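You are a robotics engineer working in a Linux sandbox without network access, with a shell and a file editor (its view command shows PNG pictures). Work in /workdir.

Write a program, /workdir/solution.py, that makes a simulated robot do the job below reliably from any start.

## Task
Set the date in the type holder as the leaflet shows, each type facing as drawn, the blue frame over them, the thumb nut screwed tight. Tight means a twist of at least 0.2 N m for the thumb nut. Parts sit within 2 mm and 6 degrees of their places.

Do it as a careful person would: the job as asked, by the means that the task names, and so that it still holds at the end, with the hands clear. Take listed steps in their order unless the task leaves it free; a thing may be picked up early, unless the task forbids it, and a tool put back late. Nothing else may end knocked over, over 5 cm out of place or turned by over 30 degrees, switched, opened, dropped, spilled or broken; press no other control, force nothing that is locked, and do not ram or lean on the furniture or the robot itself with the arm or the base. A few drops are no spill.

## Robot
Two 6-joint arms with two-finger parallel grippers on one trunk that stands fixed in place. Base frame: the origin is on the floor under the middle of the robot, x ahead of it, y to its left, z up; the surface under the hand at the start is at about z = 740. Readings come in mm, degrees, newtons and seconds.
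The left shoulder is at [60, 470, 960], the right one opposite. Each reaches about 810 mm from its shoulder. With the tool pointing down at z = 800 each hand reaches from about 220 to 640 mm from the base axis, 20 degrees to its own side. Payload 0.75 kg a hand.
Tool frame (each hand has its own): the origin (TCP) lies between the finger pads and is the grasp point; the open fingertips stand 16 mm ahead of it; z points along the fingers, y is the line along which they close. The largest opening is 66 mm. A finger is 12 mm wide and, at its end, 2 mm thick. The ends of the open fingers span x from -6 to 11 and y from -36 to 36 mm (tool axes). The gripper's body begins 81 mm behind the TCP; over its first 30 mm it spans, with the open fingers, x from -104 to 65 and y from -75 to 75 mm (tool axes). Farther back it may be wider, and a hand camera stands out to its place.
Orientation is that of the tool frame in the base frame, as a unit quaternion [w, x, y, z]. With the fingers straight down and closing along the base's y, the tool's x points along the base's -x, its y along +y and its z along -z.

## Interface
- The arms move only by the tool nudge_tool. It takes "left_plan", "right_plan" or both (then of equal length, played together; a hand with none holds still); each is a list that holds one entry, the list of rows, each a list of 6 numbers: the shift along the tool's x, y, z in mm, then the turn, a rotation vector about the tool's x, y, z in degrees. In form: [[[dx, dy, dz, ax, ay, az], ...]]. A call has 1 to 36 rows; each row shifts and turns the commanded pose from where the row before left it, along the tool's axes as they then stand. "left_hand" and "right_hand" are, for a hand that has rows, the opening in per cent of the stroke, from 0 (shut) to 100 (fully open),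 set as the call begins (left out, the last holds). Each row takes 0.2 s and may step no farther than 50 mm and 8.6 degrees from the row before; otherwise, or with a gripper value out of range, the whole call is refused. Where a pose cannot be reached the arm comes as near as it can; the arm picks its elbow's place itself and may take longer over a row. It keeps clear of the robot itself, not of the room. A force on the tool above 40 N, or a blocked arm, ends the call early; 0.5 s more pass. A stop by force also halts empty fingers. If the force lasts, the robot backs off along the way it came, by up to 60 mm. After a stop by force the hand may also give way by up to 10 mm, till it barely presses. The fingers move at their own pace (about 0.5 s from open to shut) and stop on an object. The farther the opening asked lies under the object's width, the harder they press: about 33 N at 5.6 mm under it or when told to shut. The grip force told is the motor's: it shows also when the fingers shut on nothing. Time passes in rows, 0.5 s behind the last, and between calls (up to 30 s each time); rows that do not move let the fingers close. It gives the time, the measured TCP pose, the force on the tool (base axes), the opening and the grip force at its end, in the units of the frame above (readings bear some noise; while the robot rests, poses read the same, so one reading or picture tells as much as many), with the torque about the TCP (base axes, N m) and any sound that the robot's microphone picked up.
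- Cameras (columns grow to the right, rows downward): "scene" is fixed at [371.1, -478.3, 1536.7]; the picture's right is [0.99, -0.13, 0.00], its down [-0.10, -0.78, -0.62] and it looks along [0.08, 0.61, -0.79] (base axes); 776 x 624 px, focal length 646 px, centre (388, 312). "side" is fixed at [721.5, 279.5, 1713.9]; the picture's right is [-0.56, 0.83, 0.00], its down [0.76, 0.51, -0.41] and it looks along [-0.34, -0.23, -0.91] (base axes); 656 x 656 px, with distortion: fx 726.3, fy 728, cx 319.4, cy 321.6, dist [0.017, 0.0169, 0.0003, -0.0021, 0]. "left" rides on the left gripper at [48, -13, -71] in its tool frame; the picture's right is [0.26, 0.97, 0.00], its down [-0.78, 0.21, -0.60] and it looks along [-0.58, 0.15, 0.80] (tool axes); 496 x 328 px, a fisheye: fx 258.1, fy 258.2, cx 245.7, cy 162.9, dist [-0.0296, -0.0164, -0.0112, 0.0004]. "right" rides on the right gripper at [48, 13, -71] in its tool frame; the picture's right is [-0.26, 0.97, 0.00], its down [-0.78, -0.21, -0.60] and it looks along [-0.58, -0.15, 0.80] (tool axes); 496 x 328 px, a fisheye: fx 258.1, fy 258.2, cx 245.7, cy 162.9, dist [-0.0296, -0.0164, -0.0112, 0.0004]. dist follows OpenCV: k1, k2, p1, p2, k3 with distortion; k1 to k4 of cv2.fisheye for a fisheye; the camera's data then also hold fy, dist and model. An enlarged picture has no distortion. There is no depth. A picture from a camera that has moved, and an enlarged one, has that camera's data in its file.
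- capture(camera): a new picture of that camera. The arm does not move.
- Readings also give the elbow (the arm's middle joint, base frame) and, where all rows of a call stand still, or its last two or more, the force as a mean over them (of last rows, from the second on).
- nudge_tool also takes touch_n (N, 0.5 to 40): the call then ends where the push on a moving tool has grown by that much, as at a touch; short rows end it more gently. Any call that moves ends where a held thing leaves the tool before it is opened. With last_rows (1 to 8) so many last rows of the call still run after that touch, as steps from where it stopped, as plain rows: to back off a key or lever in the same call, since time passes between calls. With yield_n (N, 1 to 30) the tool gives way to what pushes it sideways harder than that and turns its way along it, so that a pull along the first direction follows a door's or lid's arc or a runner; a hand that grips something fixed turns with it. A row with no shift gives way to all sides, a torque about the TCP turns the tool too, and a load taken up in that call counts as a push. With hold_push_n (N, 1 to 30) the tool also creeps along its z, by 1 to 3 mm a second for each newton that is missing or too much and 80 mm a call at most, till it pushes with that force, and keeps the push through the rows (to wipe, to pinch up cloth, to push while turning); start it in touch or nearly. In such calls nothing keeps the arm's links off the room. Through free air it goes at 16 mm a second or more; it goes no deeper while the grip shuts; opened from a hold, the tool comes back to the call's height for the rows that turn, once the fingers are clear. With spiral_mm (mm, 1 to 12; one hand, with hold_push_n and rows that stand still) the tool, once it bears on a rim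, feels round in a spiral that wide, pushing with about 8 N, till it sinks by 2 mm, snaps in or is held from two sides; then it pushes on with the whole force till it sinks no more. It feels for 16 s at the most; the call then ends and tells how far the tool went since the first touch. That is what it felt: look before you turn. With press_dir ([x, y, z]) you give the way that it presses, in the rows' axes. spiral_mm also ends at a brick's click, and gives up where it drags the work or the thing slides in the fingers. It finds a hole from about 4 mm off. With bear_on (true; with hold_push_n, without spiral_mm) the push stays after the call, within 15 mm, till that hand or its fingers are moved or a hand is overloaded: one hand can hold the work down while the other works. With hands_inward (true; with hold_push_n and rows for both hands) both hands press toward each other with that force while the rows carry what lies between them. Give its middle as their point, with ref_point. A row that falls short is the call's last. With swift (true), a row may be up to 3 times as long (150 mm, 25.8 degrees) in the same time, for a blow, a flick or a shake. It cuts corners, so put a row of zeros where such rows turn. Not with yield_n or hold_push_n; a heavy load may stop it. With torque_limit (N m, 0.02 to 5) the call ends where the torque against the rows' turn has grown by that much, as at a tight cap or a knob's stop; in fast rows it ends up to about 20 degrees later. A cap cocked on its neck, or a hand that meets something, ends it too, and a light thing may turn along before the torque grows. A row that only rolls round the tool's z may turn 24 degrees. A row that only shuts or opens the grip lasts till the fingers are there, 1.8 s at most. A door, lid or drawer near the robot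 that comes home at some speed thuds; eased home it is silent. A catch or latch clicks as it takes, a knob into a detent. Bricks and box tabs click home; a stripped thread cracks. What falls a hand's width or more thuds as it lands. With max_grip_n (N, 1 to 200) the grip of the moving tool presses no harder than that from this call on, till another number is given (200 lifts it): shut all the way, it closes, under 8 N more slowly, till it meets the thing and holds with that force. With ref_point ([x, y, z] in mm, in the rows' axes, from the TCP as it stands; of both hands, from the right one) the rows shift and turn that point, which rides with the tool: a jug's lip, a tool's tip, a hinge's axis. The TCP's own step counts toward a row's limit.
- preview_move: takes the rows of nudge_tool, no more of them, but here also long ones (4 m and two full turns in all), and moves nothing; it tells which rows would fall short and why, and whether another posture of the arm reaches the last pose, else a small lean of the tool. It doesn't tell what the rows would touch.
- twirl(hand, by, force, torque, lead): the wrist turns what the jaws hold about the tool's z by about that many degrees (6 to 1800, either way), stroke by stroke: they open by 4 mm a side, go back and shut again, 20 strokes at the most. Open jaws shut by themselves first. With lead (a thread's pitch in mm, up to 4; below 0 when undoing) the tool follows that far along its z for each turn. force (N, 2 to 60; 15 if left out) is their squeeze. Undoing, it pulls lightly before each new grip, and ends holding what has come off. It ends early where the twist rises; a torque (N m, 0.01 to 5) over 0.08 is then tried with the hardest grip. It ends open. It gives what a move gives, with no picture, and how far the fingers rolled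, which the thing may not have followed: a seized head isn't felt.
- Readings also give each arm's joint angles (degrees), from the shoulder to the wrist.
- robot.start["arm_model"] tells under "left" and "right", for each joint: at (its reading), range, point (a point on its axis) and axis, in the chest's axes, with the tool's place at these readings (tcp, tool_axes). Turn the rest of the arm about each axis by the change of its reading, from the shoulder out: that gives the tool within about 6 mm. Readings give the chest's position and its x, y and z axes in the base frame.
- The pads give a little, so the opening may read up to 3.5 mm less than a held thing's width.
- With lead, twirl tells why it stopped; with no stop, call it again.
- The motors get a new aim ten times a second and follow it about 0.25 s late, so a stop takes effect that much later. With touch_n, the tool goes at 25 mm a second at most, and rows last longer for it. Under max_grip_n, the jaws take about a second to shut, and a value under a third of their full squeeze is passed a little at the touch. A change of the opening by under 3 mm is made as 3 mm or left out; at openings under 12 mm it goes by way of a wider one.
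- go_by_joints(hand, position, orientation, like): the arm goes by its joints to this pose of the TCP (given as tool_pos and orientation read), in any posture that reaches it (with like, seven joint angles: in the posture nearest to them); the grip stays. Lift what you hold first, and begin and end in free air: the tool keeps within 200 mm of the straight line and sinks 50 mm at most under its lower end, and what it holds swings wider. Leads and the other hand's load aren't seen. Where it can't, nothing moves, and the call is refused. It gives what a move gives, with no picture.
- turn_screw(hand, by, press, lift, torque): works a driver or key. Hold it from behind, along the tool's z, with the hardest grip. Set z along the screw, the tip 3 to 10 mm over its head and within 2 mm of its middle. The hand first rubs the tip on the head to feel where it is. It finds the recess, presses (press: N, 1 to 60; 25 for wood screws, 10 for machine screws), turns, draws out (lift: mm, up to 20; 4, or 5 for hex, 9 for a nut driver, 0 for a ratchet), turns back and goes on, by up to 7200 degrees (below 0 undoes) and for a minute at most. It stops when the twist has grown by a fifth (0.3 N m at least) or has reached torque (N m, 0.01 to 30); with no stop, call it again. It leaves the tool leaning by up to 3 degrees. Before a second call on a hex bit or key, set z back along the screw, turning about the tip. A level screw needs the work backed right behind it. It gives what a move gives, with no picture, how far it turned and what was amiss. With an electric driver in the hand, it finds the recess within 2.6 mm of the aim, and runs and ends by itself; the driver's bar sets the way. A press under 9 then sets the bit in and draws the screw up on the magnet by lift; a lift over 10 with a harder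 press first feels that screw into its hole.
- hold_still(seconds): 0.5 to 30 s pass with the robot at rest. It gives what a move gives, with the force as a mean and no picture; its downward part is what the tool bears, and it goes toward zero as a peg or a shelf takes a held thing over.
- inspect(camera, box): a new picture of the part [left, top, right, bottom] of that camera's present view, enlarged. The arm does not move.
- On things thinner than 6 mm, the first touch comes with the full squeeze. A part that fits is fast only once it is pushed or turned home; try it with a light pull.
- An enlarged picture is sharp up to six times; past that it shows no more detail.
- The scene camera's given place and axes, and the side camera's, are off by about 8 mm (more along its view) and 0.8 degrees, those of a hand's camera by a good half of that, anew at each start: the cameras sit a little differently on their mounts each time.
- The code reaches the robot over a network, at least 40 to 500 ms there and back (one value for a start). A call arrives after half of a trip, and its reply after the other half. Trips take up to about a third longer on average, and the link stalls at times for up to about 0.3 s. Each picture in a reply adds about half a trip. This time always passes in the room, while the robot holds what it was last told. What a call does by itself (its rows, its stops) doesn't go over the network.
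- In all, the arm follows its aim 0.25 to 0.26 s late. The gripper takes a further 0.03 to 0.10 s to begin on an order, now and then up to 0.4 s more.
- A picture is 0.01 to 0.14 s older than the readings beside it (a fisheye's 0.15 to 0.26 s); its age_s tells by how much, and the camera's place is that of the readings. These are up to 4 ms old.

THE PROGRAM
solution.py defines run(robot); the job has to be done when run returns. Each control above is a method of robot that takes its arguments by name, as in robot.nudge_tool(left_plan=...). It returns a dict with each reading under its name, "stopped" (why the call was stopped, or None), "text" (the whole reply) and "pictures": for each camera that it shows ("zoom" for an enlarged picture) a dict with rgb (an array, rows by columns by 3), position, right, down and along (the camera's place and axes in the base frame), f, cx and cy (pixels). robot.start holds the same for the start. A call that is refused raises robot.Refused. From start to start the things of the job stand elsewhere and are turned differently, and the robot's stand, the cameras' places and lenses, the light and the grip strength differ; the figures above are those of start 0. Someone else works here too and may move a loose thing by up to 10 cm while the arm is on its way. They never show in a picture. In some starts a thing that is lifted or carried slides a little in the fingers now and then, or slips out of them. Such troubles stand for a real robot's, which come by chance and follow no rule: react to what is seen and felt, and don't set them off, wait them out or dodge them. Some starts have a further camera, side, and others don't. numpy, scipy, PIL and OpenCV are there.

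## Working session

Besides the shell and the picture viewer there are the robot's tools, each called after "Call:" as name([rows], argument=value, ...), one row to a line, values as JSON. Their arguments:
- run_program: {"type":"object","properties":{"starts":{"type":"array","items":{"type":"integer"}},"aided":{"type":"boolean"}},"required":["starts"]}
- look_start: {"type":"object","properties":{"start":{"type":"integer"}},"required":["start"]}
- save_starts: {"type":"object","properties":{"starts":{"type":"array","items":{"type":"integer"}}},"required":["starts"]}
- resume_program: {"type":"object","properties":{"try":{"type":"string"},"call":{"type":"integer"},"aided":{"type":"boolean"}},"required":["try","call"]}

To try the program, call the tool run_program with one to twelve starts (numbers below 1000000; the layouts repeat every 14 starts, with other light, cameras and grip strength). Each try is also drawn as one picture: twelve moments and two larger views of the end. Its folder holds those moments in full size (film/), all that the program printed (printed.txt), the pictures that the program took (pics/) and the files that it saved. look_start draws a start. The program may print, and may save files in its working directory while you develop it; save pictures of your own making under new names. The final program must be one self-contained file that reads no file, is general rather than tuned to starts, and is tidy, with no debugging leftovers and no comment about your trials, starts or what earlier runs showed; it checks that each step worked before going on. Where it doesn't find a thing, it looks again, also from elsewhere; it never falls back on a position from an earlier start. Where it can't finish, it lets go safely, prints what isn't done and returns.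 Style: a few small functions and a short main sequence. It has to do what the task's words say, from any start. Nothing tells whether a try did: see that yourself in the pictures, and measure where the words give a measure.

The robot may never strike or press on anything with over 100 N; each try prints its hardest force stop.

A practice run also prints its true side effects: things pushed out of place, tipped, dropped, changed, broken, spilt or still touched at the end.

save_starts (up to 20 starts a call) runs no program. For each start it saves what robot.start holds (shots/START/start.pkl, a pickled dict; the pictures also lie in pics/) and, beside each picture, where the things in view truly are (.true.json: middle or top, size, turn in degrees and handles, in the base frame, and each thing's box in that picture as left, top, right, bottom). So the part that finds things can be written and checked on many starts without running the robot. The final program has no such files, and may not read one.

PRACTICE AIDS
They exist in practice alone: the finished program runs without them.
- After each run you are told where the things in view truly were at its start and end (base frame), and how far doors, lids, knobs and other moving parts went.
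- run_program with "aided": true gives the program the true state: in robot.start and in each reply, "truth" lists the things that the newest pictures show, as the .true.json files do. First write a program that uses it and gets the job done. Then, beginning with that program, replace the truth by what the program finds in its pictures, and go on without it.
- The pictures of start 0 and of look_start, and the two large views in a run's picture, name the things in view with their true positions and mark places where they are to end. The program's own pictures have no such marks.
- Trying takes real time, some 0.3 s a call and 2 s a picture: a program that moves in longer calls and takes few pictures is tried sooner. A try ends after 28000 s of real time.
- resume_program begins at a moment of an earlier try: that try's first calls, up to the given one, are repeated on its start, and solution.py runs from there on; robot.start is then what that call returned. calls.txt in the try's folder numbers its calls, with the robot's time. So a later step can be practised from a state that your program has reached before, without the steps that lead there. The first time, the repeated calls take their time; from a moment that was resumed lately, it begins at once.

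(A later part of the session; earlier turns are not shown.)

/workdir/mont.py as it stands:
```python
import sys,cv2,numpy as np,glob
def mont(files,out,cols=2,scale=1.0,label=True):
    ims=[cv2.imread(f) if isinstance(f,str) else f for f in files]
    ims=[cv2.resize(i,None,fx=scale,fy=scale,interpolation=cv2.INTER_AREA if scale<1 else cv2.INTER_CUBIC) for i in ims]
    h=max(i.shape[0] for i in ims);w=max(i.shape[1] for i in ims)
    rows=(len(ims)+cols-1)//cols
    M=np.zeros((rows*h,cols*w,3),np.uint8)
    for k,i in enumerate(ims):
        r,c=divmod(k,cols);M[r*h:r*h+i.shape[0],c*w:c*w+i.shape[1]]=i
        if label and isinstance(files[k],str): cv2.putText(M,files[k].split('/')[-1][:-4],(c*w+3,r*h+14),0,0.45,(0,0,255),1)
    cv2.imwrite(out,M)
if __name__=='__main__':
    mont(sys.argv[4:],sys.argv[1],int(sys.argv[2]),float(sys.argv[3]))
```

```bash
cd /workdir; ls runs/061*; python3 mont.py v/b.png 3 1 runs/061_start164/back.png runs/061_start171/back.png runs/061_start104/back.png runs/061_start122/back.png runs/061_start5/back.png runs/061_start132/back.png; cat dev/p3_arm.py
```

```text
runs/061_start104:
back.png
calls.txt
film
film.png
follow.txt
log.txt
pics
printed.txt
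solution.py

runs/061_start122:
back.png
calls.txt
film
film.png
follow.txt
log.txt
pics
printed.txt
solution.py

runs/061_start132:
back.png
calls.txt
film
film.png
follow.txt
log.txt
pics
printed.txt
solution.py

runs/061_start164:
back.png
calls.txt
film
film.png
follow.txt
log.txt
pics
printed.txt
solution.py

runs/061_start171:
back.png
calls.txt
film
film.png
follow.txt
log.txt
pics
printed.txt
solution.py

runs/061_start5:
back.png
calls.txt
film
film.png
follow.txt
log.txt
pics
printed.txt
solution.py
# ---------------------------------------------------------------- the arms

SHOULDER = {"left": np.array([60.0, 470.0, 960.0]), "right": np.array([60.0, -470.0, 960.0])}
UPPER_ARM, ARM_BEND, FOREARM, HAND = 305.9, 11.31, 300.0, 199.8
LOWEST_ELBOW = (302.0, 48.0)  # out from the shoulder and above it
JOINT_LOW, JOINT_HIGH = np.array([-174, -103, 12, -173, 5, -174]), np.array([174, 70, 176, 173, 125, 174])
STICTION = np.array([0.27, 0.65, 0.35, 0.05, 0.0, 0.35])  # how far a motor's aim must lead before its joint moves
LEARNING = np.array([0.3, 0.4, 0.3, 0.1, 0.1, 0.2])  # the share of a joint's miss that is taken to last
STROKE, TIP = 66.0, 16.0


def tool_pose(side, q):
    """The tool's pose for six joint angles: swivel, shoulder, elbow, roll, pitch, roll."""
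    upper = shift(*SHOULDER[side]) @ turn(z=q[0]) @ turn(y=q[1] + ARM_BEND) @ shift(z=UPPER_ARM)
    fore = upper @ turn(y=q[2] - ARM_BEND) @ shift(z=FOREARM)
    return fore @ turn(z=q[3]) @ turn(y=q[4]) @ turn(z=q[5]) @ shift(z=HAND)


def joints(side, T):
    """The joint angles for one tool pose or many. A pose too far away gives the stretched arm."""
    x, y, z = np.moveaxis(T[..., :3, 3] - HAND * T[..., :3, 2] - SHOULDER[side], -1, 0)
    d = np.clip(np.sqrt(x * x + y * y + z * z), 20, UPPER_ARM + FOREARM - 0.01)
    swivel = np.arctan2(y, x)
    upper = np.arctan2(np.hypot(x, y), z) - np.arccos((UPPER_ARM ** 2 + d * d - FOREARM ** 2) / (2 * UPPER_ARM * d))
    elbow = np.arccos((d * d - UPPER_ARM ** 2 - FOREARM ** 2) / (2 * UPPER_ARM * FOREARM))
    fore = Rotation.from_euler("ZY", np.stack([swivel, upper + elbow], -1).reshape(-1, 2)).as_matrix()
    M = np.swapaxes(fore, 1, 2).reshape(*x.shape, 3, 3) @ T[..., :3, :3]
    wrist = (np.arctan2(M[..., 1, 2], M[..., 0, 2]), np.arccos(np.clip(M[..., 2, 2], -1, 1)),
             np.arctan2(M[..., 2, 1], -M[..., 2, 0]))
    return np.degrees(np.stack([swivel, upper, elbow, *wrist], -1)) + [0, -ARM_BEND, ARM_BEND, 0, 0, 0]


def leeway(side, T):
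    """By how many degrees the joints keep within their range at these poses, and by how many mm the wrist in reach."""
    q = joints(side, T)
    spare = np.minimum(q - JOINT_LOW, JOINT_HIGH - q)
    wrist = T[..., :3, 3] - HAND * T[..., :3, 2] - SHOULDER[side]
    reach = FOREARM - np.hypot(norm(wrist[..., :2]) - LOWEST_ELBOW[0], wrist[..., 2] - LOWEST_ELBOW[1])
    return np.minimum(spare[..., [0, 2, 3, 4, 5]].min(-1), reach)


class Arm:
    """One arm with its hand and camera. It moves by the readings, corrected by a bearing on the holder."""

    def __init__(self, robot, side):
        self.robot, self.side, self.reply = robot, side, robot.start
        self.twist, self.offset = np.eye(4), np.zeros(3)  # take the tool's pose as read to the true one
        self.forget()
        self.load = self.origin = None  # the thing in the fingers, with its pose in the tool's frame; where it was taken
        self.setbacks = collections.Counter()  # how often each grasp has failed in this step
        self.wide = Picture(robot.start["pictures"][side])
        self.mount = self.given_mount = inv(self.reading) @ self.wide.pose
        self.calibrated = self.parked = False

    def forget(self):
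        self.drift = np.zeros(6)  # how far the joints come to rest off their aim, beyond the usual sag
        self.aim = None  # the commanded pose, while it is known
        self.landmark = None  # where the holder stood at the last bearing

    @property
    def reading(self):
        w, x, y, z = self.reply[self.side + "_orientation"]
        return as_pose(np.r_[self.reply[self.side + "_tool_pos"], Rotation.from_quat([x, y, z, w]).as_rotvec(degrees=True)])

    def believed(self, reading):
        return placed(self.twist @ reading, reading[:3, 3] + self.offset)

    def as_read(self, poses):
        read = inv(self.twist) @ poses
        read[..., :3, 3] = poses[..., :3, 3] - self.offset
        return read

    @property
    def pose(self):
        return self.believed(self.reading)

    @property
    def q(self):
        return joints(self.side, self.reading)

    @property
    def gap(self):
        return self.reply[self.side + "_finger_gap"]

    @property
    def fingers(self):
        return Thing(finger_shape(round(self.gap)), self.pose)

    def joints_for(self, pose):
        return np.clip(joints(self.side, self.as_read(pose)), JOINT_LOW, JOINT_HIGH)

    def sag(self, q):
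        reach = np.sin(np.radians([q[1] + ARM_BEND, q[1] + q[2]]))
        return self.drift + [0, 0.75 * reach[0] + 0.55 * reach[1], 0.52 * reach[1], 0, 0, 0]

    def check(self, reply):
        """Takes in the reply to a move that should not have been stopped."""
        self.reply = reply
        if reply["stopped"]:
            self.aim = None
            raise Failed(f"the {self.side} arm was stopped: {reply['stopped']}")

    def send(self, rows, **options):
        """Runs rows of steps along the tool's axes."""
        self.parked = False
        for k in range(0, len(rows), 36):
            self.check(self.robot.nudge_tool(**{self.side + "_plan": [rows[k:k + 36]]}, **options))

    def command(self, path, **options):
        """Sends the motors' aim through a list of joint angles."""
        if self.aim is None:
            self.regain_aim()
        poses, rows = [self.aim] + [tool_pose(self.side, q) for q in path], []
        for a, b in zip(poses, poses[1:]):
            step = as_vector(inv(a) @ b)
            n = int(max(norm(step[:3]) / 45, norm(step[3:]) / 8)) + 1
            rows += [as_vector(inv(as_pose(step * k / n)) @ as_pose(step * (k + 1) / n)).tolist() for k in range(n)]
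        self.send(rows, **options)
        self.aim = poses[-1]

    def regain_aim(self):
        """Makes the commanded pose a known one again, inside the joints' ranges so that the arm keeps its posture."""
        aim = tool_pose(self.side, self.q - self.sag(self.q))
        inward = unit(SHOULDER[self.side] - carry(aim, [(0, 0, -HAND)])[0])
        q = np.clip(joints(self.side, shift(*inward * 6 * (self.q[2] < 26)) @ aim), JOINT_LOW + 1, JOINT_HIGH - 1)
        aim = tool_pose(self.side, q)
        x, y, z, w = Rotation.from_matrix(aim[:3, :3]).as_quat().tolist()
        like = np.insert(q * ([-1, 1, 1, -1, 1, -1] if self.side == "left" else 1), 2, 0).tolist()
        self.check(self.robot.go_by_joints(hand=self.side, position=aim[:3, 3].tolist(), orientation=[w, x, y, z], like=like))
        self.aim = aim

    def follow(self, path, learn=True, **options):
        """Brings the joints themselves through a list of angles, leading each by its sag and its stiction."""
        steps = np.diff([self.q] + path, axis=0)
        moving = np.abs(steps.sum(0)) > 0.04
        lead = np.where(moving, np.sign(steps[len(steps) // 2:].sum(0)) * STICTION, 0)
        self.command([q + lead - self.sag(q) for q in path], **options)
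        miss = self.q - path[-1]
        if np.abs(miss).max() > 2.5:  # a row may have fallen short
            self.aim = None
        elif learn:
            self.drift = np.clip(self.drift + LEARNING * np.clip(miss, -0.6, 0.6) * moving, -1.5, 1.5)

    def relax(self):
        """Stops pressing on what the hand has met."""
        self.command([self.q - self.sag(self.q)])

    def haul(self, poses):
        """Goes through poses against friction, leading on by as much as the arm lags at the end."""
        path = np.array([self.joints_for(pose) for pose in poses])
        self.command([q - self.sag(q) for q in path])
        for _ in range(4):
            if apart(self.pose, poses[-1])[0] > 6:
                aim, lag = joints(self.side, self.aim), path[-1] - self.q
                self.command([aim + lag * share for share in np.linspace(0.1, 0.7, 5)])
        self.relax()

    def travel(self, pose, things):
        """Moves through free air by the joints, on the lowest arch that keeps clear of the things. A load is kept low."""
        start, end = self.q, self.joints_for(pose)
        n = int(max(apart(self.pose, pose)[0] / 22, np.abs(end - start).max() / 5)) + 3
        share = (1 - np.cos(np.linspace(0, np.pi, n + 1)))[:, None] / 2
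        middle, paths, berth = tool_pose(self.side, (start + end) / 2), [], 14 if self.load else 28
        if self.load:
            middle[2, 3] = (self.reading[2, 3] + self.as_read(pose)[2, 3]) / 2
        inward = unit((SHOULDER[self.side] - middle[:3, 3]) * [1, 1, 0])
        for up, back in ((0, 0), (12, 0), (25, 10), (50, 30), (90, 70), (120, 140)):
            arch = joints(self.side, shift(*(up * UP + back * inward)) @ middle) - (start + end) / 2
            path = start + (end - start) * share + arch * np.sin(np.pi * share)
            room = self.room(np.array([self.believed(tool_pose(self.side, q)) for q in path]), things)
            paths.append((min(room.min(), min(room[0], room[-1], berth) - 2) - up / 50, list(path[1:])))
        self.follow(max(paths, key=lambda path: path[0])[1])

    def room(self, poses, things):
        """How far the hand and its load stay from the things at these poses."""
        room = clearance(hand_shape(round(self.gap)), poses, things)
        return np.minimum(room, clearance(self.load.shape, poses @ self.load.pose, things)) if self.load else room

    def glide(self, pose, pace=8.0, **options):
        """Moves on a straight line."""
        start = self.pose
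        step = as_vector(inv(start) @ pose)
        n = int(max(norm(step[:3]) / pace, norm(step[3:]) / 4)) + 1
        self.follow([self.joints_for(start @ as_pose(step * (k + 1) / n)) for k in range(n)], **options)

    def settle(self, pose, within, point=(0, 0, TIP), tries=7):
        """Moves to a pose till a point of the tool is that near its place. The wrist alone does the last bit."""
        for _ in range(tries):
            now = self.pose
            miss = carry(pose, [point])[0] - carry(now, [point])[0]
            if norm(miss[:2]) < within and abs(miss[2]) < within + 0.7 and apart(now, pose)[1] < 0.7 + within:
                return True
            wrist = carry(now, [(0, 0, -HAND)])[0]
            aimed = swing(pose[:3, :3] @ np.add(point, (0, 0, HAND)), carry(pose, [point])[0] - wrist) @ pose
            aimed = placed(aimed, wrist) @ shift(z=HAND)
            short = carry(aimed, [point])[0] - carry(pose, [point])[0]
            if apart(aimed, pose)[1] < 0.6 and norm(short[:2]) < within / 2 and abs(short[2]) < within + 0.7:
                self.follow([self.joints_for(aimed)])
            else:
                self.glide(pose)
        return False

    def feel_round(self):
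        """Presses the load down lightly and feels round for a way in."""
        options = {self.side + "_plan": [[[0.0] * 6] * 5], "press_dir": (-self.pose[2, :3]).tolist()}
        self.reply, self.aim = self.robot.nudge_tool(hold_push_n=8, spiral_mm=4, **options), None

    def screw(self):
        """Rolls the tool on as far as the wrist goes, following the thread. Tells whether the twist rose and stopped it."""
        rows = [[0, 0, PITCH * 8 / 360, 0, 0, 8]] * int(np.clip((164 - self.q[5]) / 8, 1, 36))
        self.reply, self.aim = self.robot.nudge_tool(**{self.side + "_plan": [rows]}, torque_limit=0.2), None
        return "torque" in (self.reply["stopped"] or "")

    def roll(self):
        """Rolls the tool on a little. Returns the twist against that, which includes the wrist's friction."""
        self.send([[0, 0, 0, 0, 0, 1.5]] * 2 + [[0] * 6] * 3)
        self.aim = None
        return -self.reading[:3, 2] @ self.reply[self.side + "_ft_torque"]

    def park(self, things):
        """Folds the arm away over the robot's stand."""
        self.travel(self.believed(tool_pose(self.side, [80 if self.side == "right" else -80, -30, 135, 0, 75, 0])), things)
        self.parked = True

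    def grip(self, gap):
        """Opens or shuts the fingers where the hand is."""
        self.send([[0.0] * 6] * 5, **{self.side + "_hand": float(np.clip(100 * gap / STROKE, 0, 100))})

    def look(self, point=None, radius=None):
        """The hand camera's whole view, or that within a radius of a point, enlarged."""
        self.wide.pose = self.pose @ self.mount
        if point is None:
            return Picture(self.robot.capture(camera=self.side)["pictures"][self.side], self.wide.pose)
        return enlarge(self.robot, self.side, self.wide, point, radius)

    def calibrate(self):
        """Finds how the camera sits on its mount from the open fingertips in its picture."""
        self.mount, open_fingers = self.given_mount, finger_shape.__wrapped__(self.gap)
        open_fingers.faces = []
        picture = self.look(carry(self.pose, [(0, 0, 8)])[0], 48)
        poses = [shift(*picture.pose[:3, 2] * d) @ self.pose for d in range(-16, 17, 2)]
        starts, shrink = slide_onto_edges(picture, open_fingers, poses, 16, keep=9)
        starts = [placed(self.pose, carry(start, [(0, 0, TIP)])[0]) @ shift(z=-TIP) for start in starts]
        seen, found = max((fit_edges(picture, open_fingers, start, (), 3 * shrink + 2, PARALLEL)
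                           for start in starts), key=lambda fit: fit[1], default=(None, 0))
        if found > 0.7:
            self.mount, self.calibrated = inv(seen) @ picture.pose, found > 0.96
        note("calibrate", self.side, found)

    def register(self, seen, known):
        """Corrects the tool's pose, given that a thing at a known pose was seen at another."""
        true = known @ inv(seen) @ self.pose
        self.twist, self.offset = placed(true @ inv(self.reading), np.zeros(3)), true[:3, 3] - self.reading[:3, 3]
        STAND.pose = shift(*self.offset)


def enlarge(robot, camera, wide, point, radius):
    """An enlarged picture of what a camera shows within a radius of a point."""
    half = np.clip(radius * wide.scale(point), wide.size[0] / 14, wide.size[1] / 2 - 1)
    middle = np.clip(wide.pixels(point), half, wide.size - half)
    corners = np.r_[middle - half, middle + half].round().astype(int).tolist()
    return Picture(robot.inspect(camera=camera, box=corners)["pictures"]["zoom"], wide.pose)
```

```bash
cd /workdir; cat dev/t13.py; echo ------; cat dev/t14.py; echo -----; cat solution.py
```

```text
from s0 import *
seen={}
for f in sorted(glob.glob('/workdir/runs/*_start*/pics/000_scene.json')+glob.glob('/workdir/shots/*/pics/000_scene.json')):
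    s=int(f.split('start')[1].split('/')[0]) if 'runs' in f else int(f.split('/')[3])
    seen.setdefault(s,np.array(json.load(open(f))['position']))
W=np.array([(x,y,TABLE+15) for x in range(270,660,20) for y in range(-440,421,20)],float)
def hidden(side,q,eye):
    T=tool_pose(side,q);el=(shift(*SHOULDER[side])@turn(z=q[0])@turn(y=q[1]+ARM_BEND)@shift(z=UPPER_ARM))[:3,3]
    wr=carry(T,[(0,0,-HAND)])[0]
    C=np.vstack([np.linspace(SHOULDER[side],el,8),np.linspace(el,wr,8),np.linspace(wr,T[:3,3],5)]);R=np.r_[[45]*7,[65]*9,[95]*4,50]
    d=norm(np.cross(unit(W-eye)[:,None],C-eye))
    return (d<R).any(1).mean()
P=[(-30,135,0,75,0),(0,125,0,55,0),(25,100,0,20,0),(45,70,0,10,0)]
for p in P: T=tool_pose('right',[0,*p]);print(p,T[:3,3]-[60,-470,0],carry(T,[(0,0,-HAND)])[0]-[60,-470,0])
SW=(80,105,130,165,-80,-120,-165)
for s,eye in sorted(seen.items(),key=lambda e:e[1][0]):
    for side,k in (('left',-1),('right',1)):
        h=hidden(side,[k*80,*P[0]],eye)
        if h>0.03: print(s,eye.round(),side,' | '.join(' '.join(f'{100*hidden(side,[k*a,*p],eye):2.0f}' for a in SW) for p in P))
------
exec(open('t13.py').read().split('P=[')[0])
rng=np.random.default_rng(0);E=[]
while len(E)<300:
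    a=rng.uniform(95,180);el=np.radians(rng.uniform(31,55));d=rng.uniform(1000,1600)
    E.append(np.array([450,rng.uniform(-80,80),760])+d*np.array([np.cos(el)*np.cos(np.radians(a)),-np.cos(el)*np.sin(np.radians(a)),np.sin(el)]))
E+=[e*[1,-np.sign(e[1]),1] for e in seen.values() if e[0]<100]
P=[(-30,135,0,75,0),(15,105,0,15,0),(30,85,0,15,0),(-45,150,0,75,0)]
for p in P: T=tool_pose('right',[0,*p]);print(p,T[:3,3]-[60,-470,0],carry(T,[(0,0,-HAND)])[0]-[60,-470,0],carry(T,hand_shape(66).corners)[:,2].min())
C=[(a,*p) for p in P for a in (80,110,125,140,165,-70,-100,-130,-165) if not (a==80 and p!=P[0])]
H=np.array([[hidden('right',c,e) for e in E] for c in C]);best=H[0].copy();print('default',best.mean(),(best>.1).mean())
for allowed in (lambda c:c[1]<0 or 0<c[0],lambda c:c[1]<0 or 0<c[0] and c[1]<20,lambda c:True):
  best=H[0].copy()
  for _ in range(5):
    k=min((k for k in range(len(C)) if allowed(C[k])),key=lambda k:np.minimum(best,H[k]).mean());best=np.minimum(best,H[k]);print(C[k],round(best.mean(),3),round((best>.1).mean(),3),round(best.max(),2),(best[300:]*100).round())
  print()
-----
import sys;sys.path.insert(0,'/workdir/dev')
from wrap import *
def run(robot):
    robot=Spy(robot);A=[Arm(robot,k) for k in SHOULDER]
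    for a in A: a.park([])
    a=A[1];a.follow(list(np.linspace(a.q,[150,-30,115,0,25,0],20)[1:]))
    cv2.imwrite('back.png',a.look().rgb[::-1,::-1,::-1]);print(a.q,a.reading[:3,3])
```

View /workdir/v/b.png

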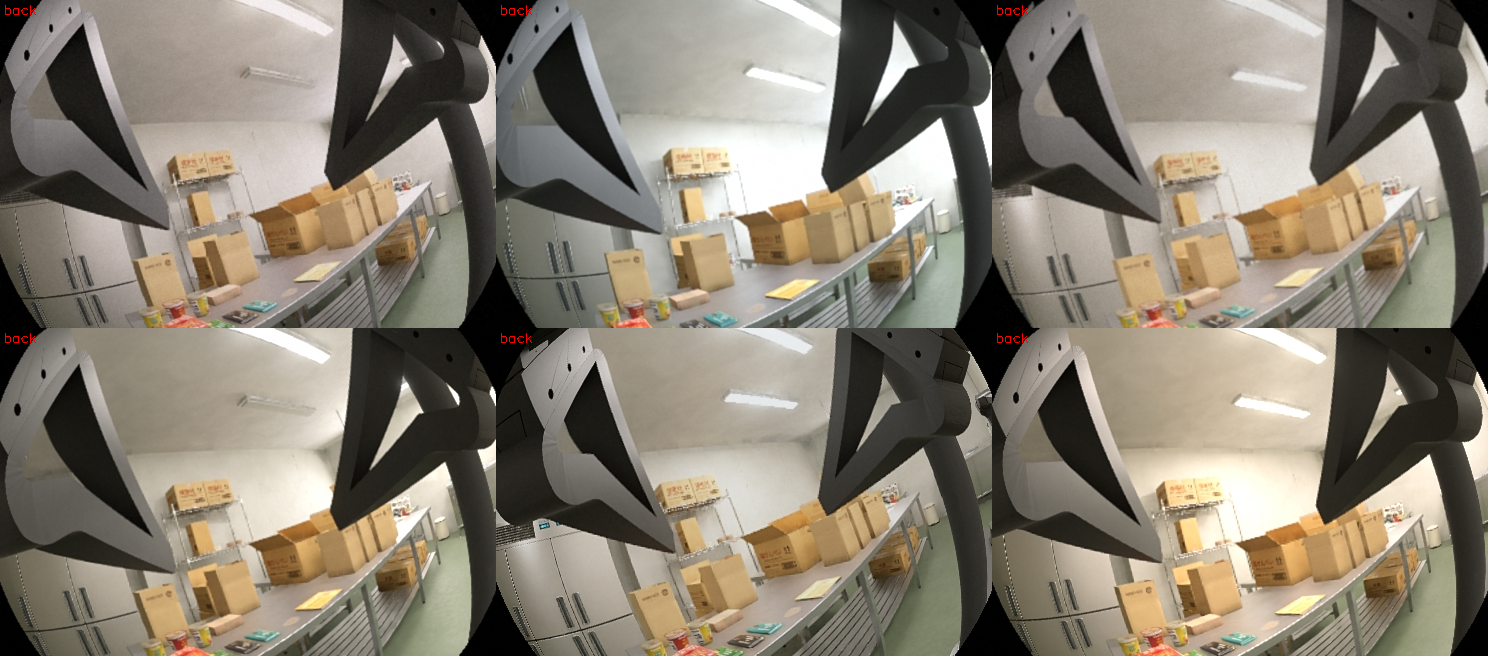

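```bash
cd /workdir; cat dev/p7_main.py; grep -n "park" dev/p[0-9]_*.py
```

```text
# ---------------------------------------------------------------- the job

def candidates(table):
    """The loose parts that the next step may use, sure ones if there are any. A fallen type may prove to be one.

    After a mishap, whichever lies on the holder comes first, as it may be in the way.
    """
    parts, holders = table.all(table.step.shape), table.all(assembly(table.done))
    parts = ([part for part in parts if table.wary and clearance(part.shape, part.pose[None], holders, 0)[0] < 3]
             or [part for part in parts if part.glyph == table.step.glyph]
             or [part for part in parts if not part.glyph and part.pose[2, 2] < 0.9])
    return [part for part in parts if not part.doubted] or parts


def views(table):
    """Where to look from: near the doubted parts and the clues, near the holder, and then all over the table."""
    parts = sorted(table.all(table.step.shape), key=lambda part: not part.glyph)
    clues = sorted(table.clues, key=lambda point: norm(point[:2] - (400, 0)))[:2]
    unknown = [Thing(UNKNOWN, shift(x, y, TABLE)) for x, y, _ in clues]
    points = [part.middle for part in parts if part.doubted] + clues
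    for point in points + [thing.middle for thing in table.all(assembly(table.done))]:
        yield from cheapest(viewpoint(arm, point, np.zeros(3), table.things + unknown) for arm in table.arms)[:1]
    for x, y in ((420, -260), (420, 260), (400, -40), (300, -380), (300, 120)):
        yield Plan(table.arms[y < 0], None, shift(x, y, TABLE + 200) @ turn(y=180), 0)


def look_around(table):
    """Looks with the hands' cameras till the holder and the next part are known for sure."""
    for view in views(table):
        if table.holder and not all(part.doubted for part in candidates(table)):
            break
        view.arm.grip(STROKE)
        view.arm.travel(view.target, table.things)
        note("LOOK", view.arm.side, as_vector(view.target))
        table.search(view.arm.side, view.arm.look(), [view.arm.fingers])
        view.arm.park(table.things)
    if not (table.holder and candidates(table)):
        raise Failed("a part was not found")


def look_over(table):
    """Brings what is known of the table, and each arm's bearing, up to date."""
    table.survey()
    if not table.holder:
        look_around(table)
    for arm in 2 * table.arms:
        if table.holder and (arm.landmark is None or apart(arm.landmark, table.holder.pose)[0] > 15):
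            take_bearing(arm, table.holder, table.besides(table.holder))
            table.survey()
    look_around(table)


def stagings(table, part, ways_in, ways_out):
    """The ways to set a part down better, cheapest first: upright, else on a side, else as it lies but with more room."""
    def plans(lies, goals=None):
        return cheapest(staging_plan(part, ways_in, turning(table.arms, shape, lie, goals) if goals else onward,
                                     table.besides(part), spots, lie) for lie in lies)
    shape, spots, onward = part.shape, table.free_spots(), ways_out[:12] + from_above(table.arms, part.shape)
    if shape is FRAME or part.pose[2, 2] > 0.9:
        return plans([np.eye(4)])
    return (plans(STANDING[shape]) or plans(LYING[shape], STANDING[shape])
            or plans([resting(shape, levelled(part.pose, part.middle))], LYING[shape]))


def next_move(table):
    """The next move, its thing and its plan: to fit the part, else to set it down better, else to drag the holder."""
    step, holder, arms, moves = table.step, table.holder, table.arms, []
    for part in candidates(table):
        ways_in, ways_out = takes(arms, part, table.besides(part)), fittings(arms, step, holder, table.besides(part))
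        if ways_out and step.shape is NUT and sits(part, holder.pose @ step.seat):
            return tighten, part, ways_out[0]
        moves += [(plan.price, fit, part, plan) for plan in direct_plans(ways_in, ways_out) if part.glyph == step.glyph]
        if ways_in and ways_out and all(price > 100 for price, *_ in moves):
            moves += [(plan.price + 40, set_down, part, plan) for plan in stagings(table, part, ways_in, ways_out)]
    if moves:
        return min(moves, key=lambda move: move[0])[1:]
    if any(takes(arms, part, [thing for thing in table.besides(part) if thing is not holder]) for part in candidates(table)):
        next_arms = {way.arm for way in ways_in if step.shape is FRAME} or arms
        if plan := drag_plan(arms, holder, STEPS[table.done:], next_arms, table.besides(holder)):
            return drag, holder, plan
    raise Failed("there is no way to reach the part and its seat")


def advance(table):
    """Looks at the table and makes one move toward the next step."""
    look_over(table)
    holder, step = table.holder, table.step
    for part in candidates(table):
        if step.shape is not NUT and part.glyph == step.glyph and sits(part, holder.pose @ step.seat):
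            return table.tick_off(part)
    move, thing, plan = next_move(table)
    note("MOVE", table.done, move.__name__, thing.shape, thing.glyph, thing.middle, plan.arm.side, plan.price, lean(thing.pose @ plan.grasp.tool), plan.grasp.width, as_vector(plan.target))
    arm = plan.arm
    others = table.things = table.besides(thing)
    if move is drag:
        return drag(arm, holder, plan, others)
    if move is not tighten:
        fetch(arm, thing, plan, others)
        if move is set_down:
            set_down(arm, plan.target, others)
            table.nut_top = plan.target[:3, 2] if step.shape is NUT else UP
            return
        fit(arm, holder, plan.target, others)
    if step.shape is not NUT:
        check_seat(arm, holder, step)
    elif not tighten(arm, holder, plan, others):
        slid_down = arm.origin[2, 3] - holder.pose[2, 3] < NUT_SEAT + 3
        table.nut_top = -UP if slid_down else UP
        raise Failed("the nut is upside down" if slid_down else "the nut does not take the thread")
    table.tick_off(thing)


def withdraw(arm, table):
    """Sets down what the hand still holds, frees the fingers and parks the arm."""
    if arm.load:
        arm.relax()
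    if arm.load and arm.gap > 6:
        lift(arm)
        way = Plan(arm, Grasp(inv(arm.load.pose), arm.gap, arm.gap + 15, 0), None, 0)
        load = Thing(arm.load.shape, arm.pose @ arm.load.pose)
        plan = staging_plan(load, [way], from_above(table.arms, load.shape), table.things, table.free_spots())
        set_down(arm, plan.target if plan else arm.origin, table.things)
    arm.load = None
    if arm.reply[arm.side + "_grip_force"] > 5:
        let_go(arm, 14)
    if arm.pose[2, 3] < TABLE + 95:
        arm.glide(shift(z=TABLE + 100 - arm.pose[2, 3]) @ arm.pose)
    if not arm.calibrated:
        arm.grip(STROKE)
        arm.calibrate()
    arm.park(table.things)


def attempt(table, action):
    """Does something and tells whether it went well. If not, all that was known is checked again later."""
    try:
        action(table)
        return True
    except (Failed, table.robot.Refused, ValueError, IndexError) as trouble:
        note("FAILED", str(trouble))
        print(f"Setback: {trouble}.")
        table.view, table.wary = None, True
        for arm in table.arms:
            if not arm.parked:
                arm.forget()
        return False


def clear_hands(table):
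    for arm in table.arms:
        if not arm.parked:
            withdraw(arm, table)


def run(robot):
    table, tries = Table(robot), collections.Counter()
    while any(attempt(table, clear_hands) for _ in range(4)) and table.done < len(STEPS) and tries[table.done] < 16:
        tries[table.done] += 1
        attempt(table, advance)
    left = [step.name for step in STEPS[table.done:]]
    print("Not done: " + ", ".join(left) if left else "The date is set, the frame is on and the nut is tight.")
dev/p3_arm.py:53:        self.calibrated = self.parked = False
dev/p3_arm.py:105:        self.parked = False
dev/p3_arm.py:220:    def park(self, things):
dev/p3_arm.py:223:        self.parked = True
dev/p6_work.py:18:        arm.park(others + [holder])
dev/p7_main.py:36:        view.arm.park(table.things)
dev/p7_main.py:114:    """Sets down what the hand still holds, frees the fingers and parks the arm."""
dev/p7_main.py:131:    arm.park(table.things)
dev/p7_main.py:144:            if not arm.parked:
dev/p7_main.py:151:        if not arm.parked:
```

```bash
cd /workdir/dev; time ./py t14.py; cat py; grep -n "def survey" -A75 p4_survey.py | head -150
```

```text
(-30, 135, 0, 75, 0) [191.8   0.  972.3] [ 191.8    0.  1172.1] 956.3230234248149
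(15, 105, 0, 15, 0) [536.7   0.  942.9] [ 395.4    0.  1084.2] 926.7035039649534
(30, 85, 0, 15, 0) [626.9   0.  934.6] [ 473.8    0.  1063. ] 918.9534041269767
(-45, 150, 0, 75, 0) [120.1   0.  937.1] [ 120.1    0.  1136.9] 921.0786714867805
default 0.2780144694533762 0.707395498392283
(165, 30, 85, 0, 15, 0) 0.026 0.08 0.68 [0. 0. 0. 0. 0. 0. 0. 0. 0. 6. 0.]
(-130, -30, 135, 0, 75, 0) 0.014 0.058 0.34 [0. 0. 0. 0. 0. 0. 0. 0. 0. 6. 0.]
(-165, -30, 135, 0, 75, 0) 0.013 0.051 0.34 [0. 0. 0. 0. 0. 0. 0. 0. 0. 4. 0.]
(-70, -30, 135, 0, 75, 0) 0.013 0.051 0.3 [0. 0. 0. 0. 0. 0. 0. 0. 0. 4. 0.]
(-100, -30, 135, 0, 75, 0) 0.013 0.051 0.3 [0. 0. 0. 0. 0. 0. 0. 0. 0. 4. 0.]

(165, 15, 105, 0, 15, 0) 0.053 0.161 0.71 [ 0.  4.  0.  0.  0.  0.  0.  0.  0. 24.  0.]
(-130, -30, 135, 0, 75, 0) 0.03 0.119 0.39 [ 0.  4.  0.  0.  0.  0.  0.  0.  0. 10.  0.]
(-165, -30, 135, 0, 75, 0) 0.028 0.106 0.39 [0. 4. 0. 0. 0. 0. 0. 0. 0. 4. 0.]
(-70, -30, 135, 0, 75, 0) 0.027 0.106 0.39 [0. 4. 0. 0. 0. 0. 0. 0. 0. 4. 0.]
(-165, -45, 150, 0, 75, 0) 0.027 0.106 0.39 [0. 4. 0. 0. 0. 0. 0. 0. 0. 4. 0.]

(-130, 30, 85, 0, 15, 0) 0.006 0.023 0.26 [0. 3. 0. 0. 0. 0. 0. 0. 0. 0. 0.]
(-165, 30, 85, 0, 15, 0) 0.003 0.01 0.17 [0. 0. 0. 0. 0. 0. 0. 0. 0. 0. 0.]
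(-100, 30, 85, 0, 15, 0) 0.003 0.003 0.14 [0. 0. 0. 0. 0. 0. 0. 0. 0. 0. 0.]
(165, 30, 85, 0, 15, 0) 0.003 0.003 0.14 [0. 0. 0. 0. 0. 0. 0. 0. 0. 0. 0.]
(80, -30, 135, 0, 75, 0) 0.003 0.003 0.14 [0. 0. 0. 0. 0. 0. 0. 0. 0. 0. 0.]

#!/bin/bash
PYTHONPATH=$PYTHONPATH:/workdir/dev exec python3 "$@"
158:    def survey(self):
159-        """Keeps the things that look the same as before to the scene camera, and finds the others."""
160-        before, self.view = self.view, self.capture()
161-        changed = norm(self.view.tone - (before or self.view).tone) > 25
162-        self.things = [thing for thing in self.things if before and changed[silhouette(self.view, [thing], 1)].sum()
163-                       <= 0.03 * silhouette(self.view, [thing], 1).sum()]
164-        if not self.all(LEAFLET):
165-            self.find_leaflet()
166-        self.clues = self.search("scene", self.view)
167-
168-    def find_leaflet(self):
169-        places = itertools.product(range(680, 900, 50), range(-250, 251, 50), range(-120, -59, 4))
170-        poses = [shift(x, y, TABLE) @ turn(z=yaw) for x, y, yaw in places]
171-        pose, found = fits(self.view, LEAFLET, poses, 40, keep=8, grain=3.5)[0]
172-        note("examine", LEAFLET, found, None, self.view, pose, [])
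173-        if found > 0.7 and ground(leaflet := Thing(LEAFLET, pose), self.view.eye, []):
174-            self.things.append(leaflet)
175-
176-    def search(self, camera, view, fingers=()):
177-        """Looks closely at each patch of a picture that may be a thing not yet known. Returns the clues that are left."""
178-        table, clues, bases = table_colour(view), [], (BOARD, REST, FRAME, assembly(self.done))
179-        masks = colours(view, table)
180-        for kind in KINDS:
181-            kind = kind._replace(shape=bases[-1]) if kind.shape is HOLDER else kind
182-            known = [thing for thing in self.things if not (fingers and thing.doubted)]
183-            wanted = kind.shape is TYPE or all(thing.shape is not kind.shape for thing in known + self.seated)
184-            beneath = bases if kind.shape in (TYPE, FRAME, self.step.shape) else bases[:2] if kind.shape is NUT else ()
185-            supports = [thing for thing in known if thing.shape in beneath]
186-            covers = [thing for thing in [*known, *self.seated, *fingers] if thing.shape not in (*beneath, LEAFLET)]
187-            mask = cv2.morphologyEx(masks[kind.colour].astype(np.uint8), cv2.MORPH_CLOSE, np.ones((3, 3))) > 0
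188-            mask &= ~silhouette(view, fingers if kind.shape is FRAME else covers, 3)
189-            while wanted and (patch := next(patches(view, mask, kind.across, self.all(LEAFLET)), None)):
190-                region, point = patch[0], meeting_point(view, patch[1], supports)
191-                picture = enlarge(self.robot, camera, view, point, norm(kind.shape.corners - kind.anchor).max() + 26)
192-                unknown = colours(picture, table)[kind.colour] & ~silhouette(picture, covers, 6)
193-                thing = examine(picture, unknown, kind, point, [*known, *fingers])
194-                if thing and (region & silhouette(view, [thing], 2)).sum() > 0.25 * region.sum():
195-                    region = silhouette(view, [thing], 3)
196-                    if self.admit(thing, view, masks["wood"], supports):
197-                        known, covers, wanted = known + [thing], covers + [thing], kind.shape is TYPE
198-                elif kind.shape is self.step.shape:
199-                    clues.append(point)
200-                mask &= ~region
201-        return clues
202-
203-    def admit(self, thing, view, wood, supports):
204-        """Puts a thing that was seen on the list, unless it is known for sure already or can't be there."""
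205-        on_wood = thing.shape is FRAME and thing.pose[2, 2] > 0.98 and wood[silhouette(view, [thing], 8)].mean() > 0.05
206-        if on_wood and not self.all(REST) and ground(rest := Thing(REST, thing.pose @ shift(z=-16)), view.eye, []):
207-            self.things.append(rest)
208-            thing.pose = rest.pose @ shift(z=16)
209-        elif not ground(thing, view.eye, supports):
210-            return False
211-        twins = [old for old in self.things + self.seated if same(old, thing)]
212-        if not all(old.doubted for old in twins):
213-            return False
214-        if thing.shape is NUT and thing.pose[:3, 2] @ self.nut_top < -0.3:
215-            thing.pose = thing.pose @ about(NUT.middle, turn(x=180))
216-        unread, askew = thing.shape is TYPE and not thing.glyph, np.abs(thing.pose[2, :3]).max() < 0.999
217-        sought = (thing.shape, thing.glyph) == (self.step.shape, self.step.glyph)
218-        thing.doubted = (unread or askew or sought and self.wary) and norm(thing.middle - view.eye) > NEAR
219-        self.things = [old for old in self.things if old not in twins] + [thing]
220-        return True
221-
222-    def free_spots(self):
223-        """Places where the scene camera now sees bare table, each with a price for how narrow it is."""
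224-        view = self.capture()
225-        pixels, mask = view.pixels(GRID), colours(view, table_colour(view))["table"] & ~silhouette(view, self.all(LEAFLET), 3)
226-        bare = (sample(cv2.blur(mask.astype(np.float32), (5, 5)), pixels) > 0.6) & view.shows(pixels)
227-        room = 10 * cv2.distanceTransform(np.pad(bare, 1).astype(np.uint8), cv2.DIST_L2, 5)[1:-1, 1:-1]
228-        spots = np.dstack([GRID[..., :2], 0.5 * np.maximum(65 - room, 0) + 0.2 * np.maximum(330 - GRID[..., 0], 0)])
229-        return spots[1::2, ::2][((room > 32) & (GRID[..., 0] > 265))[1::2, ::2]]
230-
231-
real	0m9.536s
user	0m7.793s
sys	0m1.935s
```

```bash
cd /workdir/dev; cat p4_survey.py | head -150; cat p6_work.py | head -60
```

```text
# ---------------------------------------------------------------- finding the things on the table

GRID = np.array([[(x, y, TABLE) for y in range(-480, 481, 10)] for x in range(200, 701, 10)], float)
NEAR = 330.0  # a camera nearer than this sees a part well


def table_colour(view):
    rgb, pixels = view.rgb.astype(np.float32), view.pixels(GRID[8:-8, 8:-8])
    rgb = sample(rgb, pixels)[view.shows(pixels)] if view.shows(pixels).sum() > 50 else rgb.reshape(-1, 3)
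    return np.median(rgb[rgb.sum(1) >= np.percentile(rgb.sum(1), 60)], axis=0)


def colours(picture, table):
    """Masks for the colours of the job's things, judged against the table's own. Grey is colder than a shadow."""
    rgb = cv2.GaussianBlur(picture.rgb.astype(np.float32), (0, 0), 0.7)
    red, green, blue = np.moveaxis(np.log((rgb + 8) / (table + 8)), 2, 0)
    a, b = red - green, green - blue
    return {"table": (np.abs(a) < 0.06) & (np.abs(b - 0.02) < 0.09) & (green > -0.55),
            "brass": (b > 0.17) & (b > 2 * a + 0.07) & (a > -0.1) & (green > -1),
            "wood": (a > 0.09) & (a < 0.27) & (b > 0.03) & (b < 2 * a),
            "red": (a > 0.3) & (b < 0.35),
            "blue": (b < -0.3) & (a < -0.1),
            "grey": (green < np.where(b < -0.06, -0.15, -0.7)) & (np.abs(a) < 0.2) & (np.abs(b + 0.1) < 0.2)}


def silhouette(picture, things, grow):
    """The pixels that the things cover, and those within so many more."""
    mask = np.zeros(picture.rgb.shape[:2], np.uint8)
    for thing in things:
        for solid in thing.shape.solids:
            cv2.fillConvexPoly(mask, cv2.convexHull(picture.pixels(carry(thing.pose, solid)).round().astype(np.int32)), 1)
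    return cv2.dilate(mask, np.ones((2 * grow + 1, 2 * grow + 1), np.uint8)) > 0


def patches(picture, mask, across, screens):
    """The patches of a mask that are so many mm across and lie on the open table, with their middles, largest first."""
    solid = cv2.morphologyEx(mask.astype(np.uint8), cv2.MORPH_OPEN, np.ones((3, 3)))
    _, labels, stats, middles = cv2.connectedComponentsWithStats(solid)
    for k in 1 + np.argsort(-stats[1:, 4]):
        point = picture.on_level(middles[k], TABLE + 13)
        size, screened = stats[k, 4] ** 0.5 / picture.scale(point), any(s.hides(point[None], picture.eye)[0] for s in screens)
        if 215 < point[0] < 800 and abs(point[1]) < SIDE + 130 and across[0] < size < across[1] and not screened:
            yield labels == k, middles[k]


def meeting_point(picture, pixel, supports):
    """Where the line of sight through a pixel comes near one of the supports, or else the table."""
    points = np.linspace(picture.on_level(pixel, TABLE + 55), picture.on_level(pixel, TABLE + 13), 22)
    near = [thing.shape.distance(carry(inv(thing.pose), points)) < 7 for thing in supports]
    return points[np.any([*near, np.arange(22) == 21], axis=0).argmax()]


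def attitudes(yaws, tilts=(np.eye(4),)):
    return [turn(z=yaw) @ tilt for yaw in yaws for tilt in tilts]


class Kind(NamedTuple):
    """How a kind of thing is found."""
    shape: Shape
    colour: str
    across: tuple  # the least and the most that its patch of that colour measures
    anchor: tuple  # the point of the shape at the patch's middle
    ways: list  # the ways in which it may lie, the usual ones first


FALLEN = [turn(**{axis: angle}) for axis in "xy" for angle in (25, 45, 65, 90, 105, 180, -25, -45, -65, -90, -105)]
PROPPED = [turn(x=x) @ turn(y=y) for x in (0, 20, -20, 40, -40) for y in (0, 9, -9) if x or y]
FLAT = attitudes(range(0, 180, 2))
KINDS = [Kind(HOLDER, "red", (15, 45), (-140, 0, 13), [attitudes(range(0, 360, 2))]),
         Kind(FRAME, "blue", (35, 110), (0, 0, 0), [FLAT, attitudes(range(0, 180, 4), PROPPED)]),
         Kind(BOARD, "wood", (70, 180), (0, 0, 8), [FLAT]),
         Kind(REST, "wood", (60, 125), (0, 0, 8), [FLAT]),
         Kind(TYPE, "brass", (13, 60), (0, 0, 14), [attitudes(range(0, 180, 8)), attitudes(range(0, 180, 12), FALLEN)]),
         Kind(NUT, "grey", (12, 34), (0, 0, 7), [attitudes((0, 10, 20)), attitudes(range(0, 360, 15), FALLEN[:4])])]


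def examine(picture, mask, kind, point, blockers):
    """The thing of that kind near a point in an enlarged picture, if there is one. It should fill its patch of colour."""
    mm, merit, best = picture.scale(point), 0.6, None
    for ways, raised in itertools.product(kind.ways, (0, 15)):
        poses = shift(*point + unit(picture.eye - point) * raised) @ np.array(ways) @ shift(*-np.array(kind.anchor))
        for pose, found in fits(picture, kind.shape, poses, 22, blockers, 5 + len(ways) // 30):
            glyph, pose = read_glyph(picture, pose, blockers) if kind.shape is TYPE else (None, pose)
            thing = Thing(kind.shape, pose, glyph)
            inner, outer = (silhouette(picture, [thing], int(width * mm)) for width in (1, 7))
            spill = (mask & outer & ~inner).sum() / (inner.sum() + 1)
            filled = kind.shape is not NUT or (mask & inner).sum() > 0.5 * inner.sum()
            shown = len(outline(picture, kind.shape, pose, blockers)[0]) > 0.4 * len(outline(picture, kind.shape, pose)[0])
            if filled and shown and found > 0.55 and found - spill + 0.3 * bool(glyph) > merit:
                merit, best = found - spill + 0.3 * bool(glyph), thing
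        if merit > (0.95 if kind.shape is TYPE else 0.7):
            break
    note("examine", kind.shape, merit, best and best.glyph, picture, best and best.pose, blockers)
    return best


def ground(thing, eye, supports):
    """Squares a thing up with the table and slides it along the line of sight till it rests.

    Tells whether that is about where its size in the picture puts it. From near, the size guides better in case of doubt.
    """
    level, way, distance = levelled(thing.pose, thing.middle), unit(thing.middle - eye), norm(thing.middle - eye)
    thing.pose = level if apart(level, thing.pose)[1] < 9 else thing.pose
    drop = (TABLE - carry(thing.pose, thing.shape.points)[:, 2].min()) / min(way[2], -0.05)
    poses = np.array([shift(*way * (drop - back)) @ thing.pose for back in range(80)])
    free = clearance(thing.shape, shift(z=-6.5) @ poses, supports, 0) > -4
    back = min(np.flatnonzero(np.diff(np.r_[0, free]) > 0), key=lambda back: abs(drop - back), default=0)
    unsure = abs(drop - back) > 12 or back > 9 and thing.shape is not FRAME
    thing.pose = poses[int(np.clip(drop, 0, 79)) if distance < NEAR and unsure else back]
    return abs(drop - back) < 25 + 0.1 * distance


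def same(old, new):
    """Whether two findings are of one thing."""
    alike = old.doubted or old.glyph and old.glyph == new.glyph
    return old.shape is new.shape and (new.shape is not TYPE or norm(old.middle - new.middle) < (35 if alike else 14))


class Table:
    """The arms, what is known of the things on the table, and how many of the steps are done."""

    def __init__(self, robot):
        self.robot, self.arms = robot, [Arm(robot, side) for side in SHOULDER]
        self.things, self.done = [], 0
        self.view = None  # the scene camera's picture at the last survey
        self.clues = []  # where that picture has the next part's colour but no part was made out
        self.wary = False  # whether something has gone wrong in this step
        self.nut_top = UP  # which way the nut's top is taken to face, as its two faces look alike

    def all(self, *shapes):
        return [thing for thing in self.things if thing.shape in shapes]

    def besides(self, thing):
        return [other for other in self.things if other is not thing]

    @property
    def step(self):
        return STEPS[self.done]

    @property
    def holder(self):
        return next(iter(self.all(assembly(self.done))), None)

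    @property
    def seated(self):
        return [Thing(step.shape, self.holder.pose @ step.seat) for step in STEPS[:self.done] if self.holder]

    def tick_off(self, part):
        """Counts a step as done. The holder, which now has the part in it, is to be found anew."""
        self.things = [thing for thing in self.besides(part) if thing is not self.holder]
# ---------------------------------------------------------------- handling the parts

def take_bearing(arm, holder, others):
    """Finds how far the tool's true pose is from its reading, by a good look at the holder."""
    point, arm.landmark = carry(holder.pose, [(0, 0, 20)])[0], holder.pose
    if view := viewpoint(arm, point, holder.pose[:3, 0], others + [holder]):
        arm.grip(STROKE)
        arm.travel(view.target, others + [holder])
        picture, pose, found = arm.look(point, 150), holder.pose, 0.0
        for x, y in ((0, 0), (0, 45), (0, -45), (45, 0), (-45, 0)):
            if found < 0.85:
                match = locate(picture, holder.shape, shift(x, y) @ holder.pose, 45, [arm.fingers, *others])
                pose, found = match if match[1] > found else (pose, found)
        if found > 0.7:
            arm.register(pose, holder.pose)
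        note("sight", holder.shape, found, arm, picture, pose, [arm.fingers, *others])
        note("BEARING", arm.side, found, view.price, lean(view.target), norm(view.target[:3, 3] - point), arm.offset, as_vector(arm.twist)[3:])
        arm.park(others + [holder])


def spot(picture, thing, span, blockers):
    """Finds a thing near its pose, as locate does. One that stood level still does, unless the picture says otherwise."""
    pose, found = thing.pose, 0.0
    if abs(thing.pose[2, 2]) > 0.99:
        pose, found = locate(picture, thing.shape, levelled(thing.pose, thing.middle), span, blockers, LEVEL)
    if found < 0.85 and thing.shape in (TYPE, FRAME, NUT):
        tilted = locate(picture, thing.shape, thing.pose, span, blockers)
        pose, found = tilted if tilted[1] > found + 0.08 else (pose, found)
    return pose, found


def sight(arm, thing, others, span, point, radius):
    """Finds a resting thing, and the load, in the hand camera's picture of what lies within a radius of a point."""
    picture = arm.look(point, radius)
    blockers = [arm.fingers] + ([find_load(arm, picture)] if arm.load else []) + others
    pose, found = spot(picture, thing, span, blockers)
    note("sight", thing.shape, found, arm, picture, pose, blockers, thing.pose)
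    risen = abs(Thing(thing.shape, pose).middle - thing.middle)[2]
    if found < (0.6 if span > 10 else 0.5) or apart(pose, thing.pose)[1] > 20 or risen > 22:
        raise Failed("a part is not where it was")
    if thing.glyph and span > 5:
        glyph, upright = read_glyph(picture, pose, blockers)
        if glyph and (glyph != thing.glyph or apart(upright, pose)[1] > 90):
            raise Failed("a type is not the one expected")
    thing.pose = pose
    return picture


def find_load(arm, picture):
    """Measures how the load lies in the fingers; returns it with its pose in the room."""
    shape, expected = arm.load.shape, arm.pose @ arm.load.pose
    yaws, trust = ((0, 10, -10), LEVEL) if shape is NUT else ((0,), FREE)
    pose, found = max((fit_edges(picture, shape, expected @ turn(z=a), [arm.fingers], 7, trust) for a in yaws),
                      key=lambda fit: fit[1])
    if found < (0.7 if shape is NUT else 0.8):
        poses = [arm.pose @ shift(z=8) @ turn(y=a) @ shift(z=d - 8) @ arm.load.pose for a in range(-24, 25, 6) for d in (-4, 0, 4)]
        starts, shrink = slide_onto_edges(picture, shape, poses, 8, [arm.fingers], 4)
        slipped = [fit_edges(picture, shape, start, [arm.fingers], 3 * shrink + 2) for start in starts]
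        pose, found = max([fit for fit in slipped if fit[1] > found + 0.06], key=lambda fit: fit[1], default=(pose, found))
    note("load", shape, found, arm, picture, pose, [arm.fingers])
```

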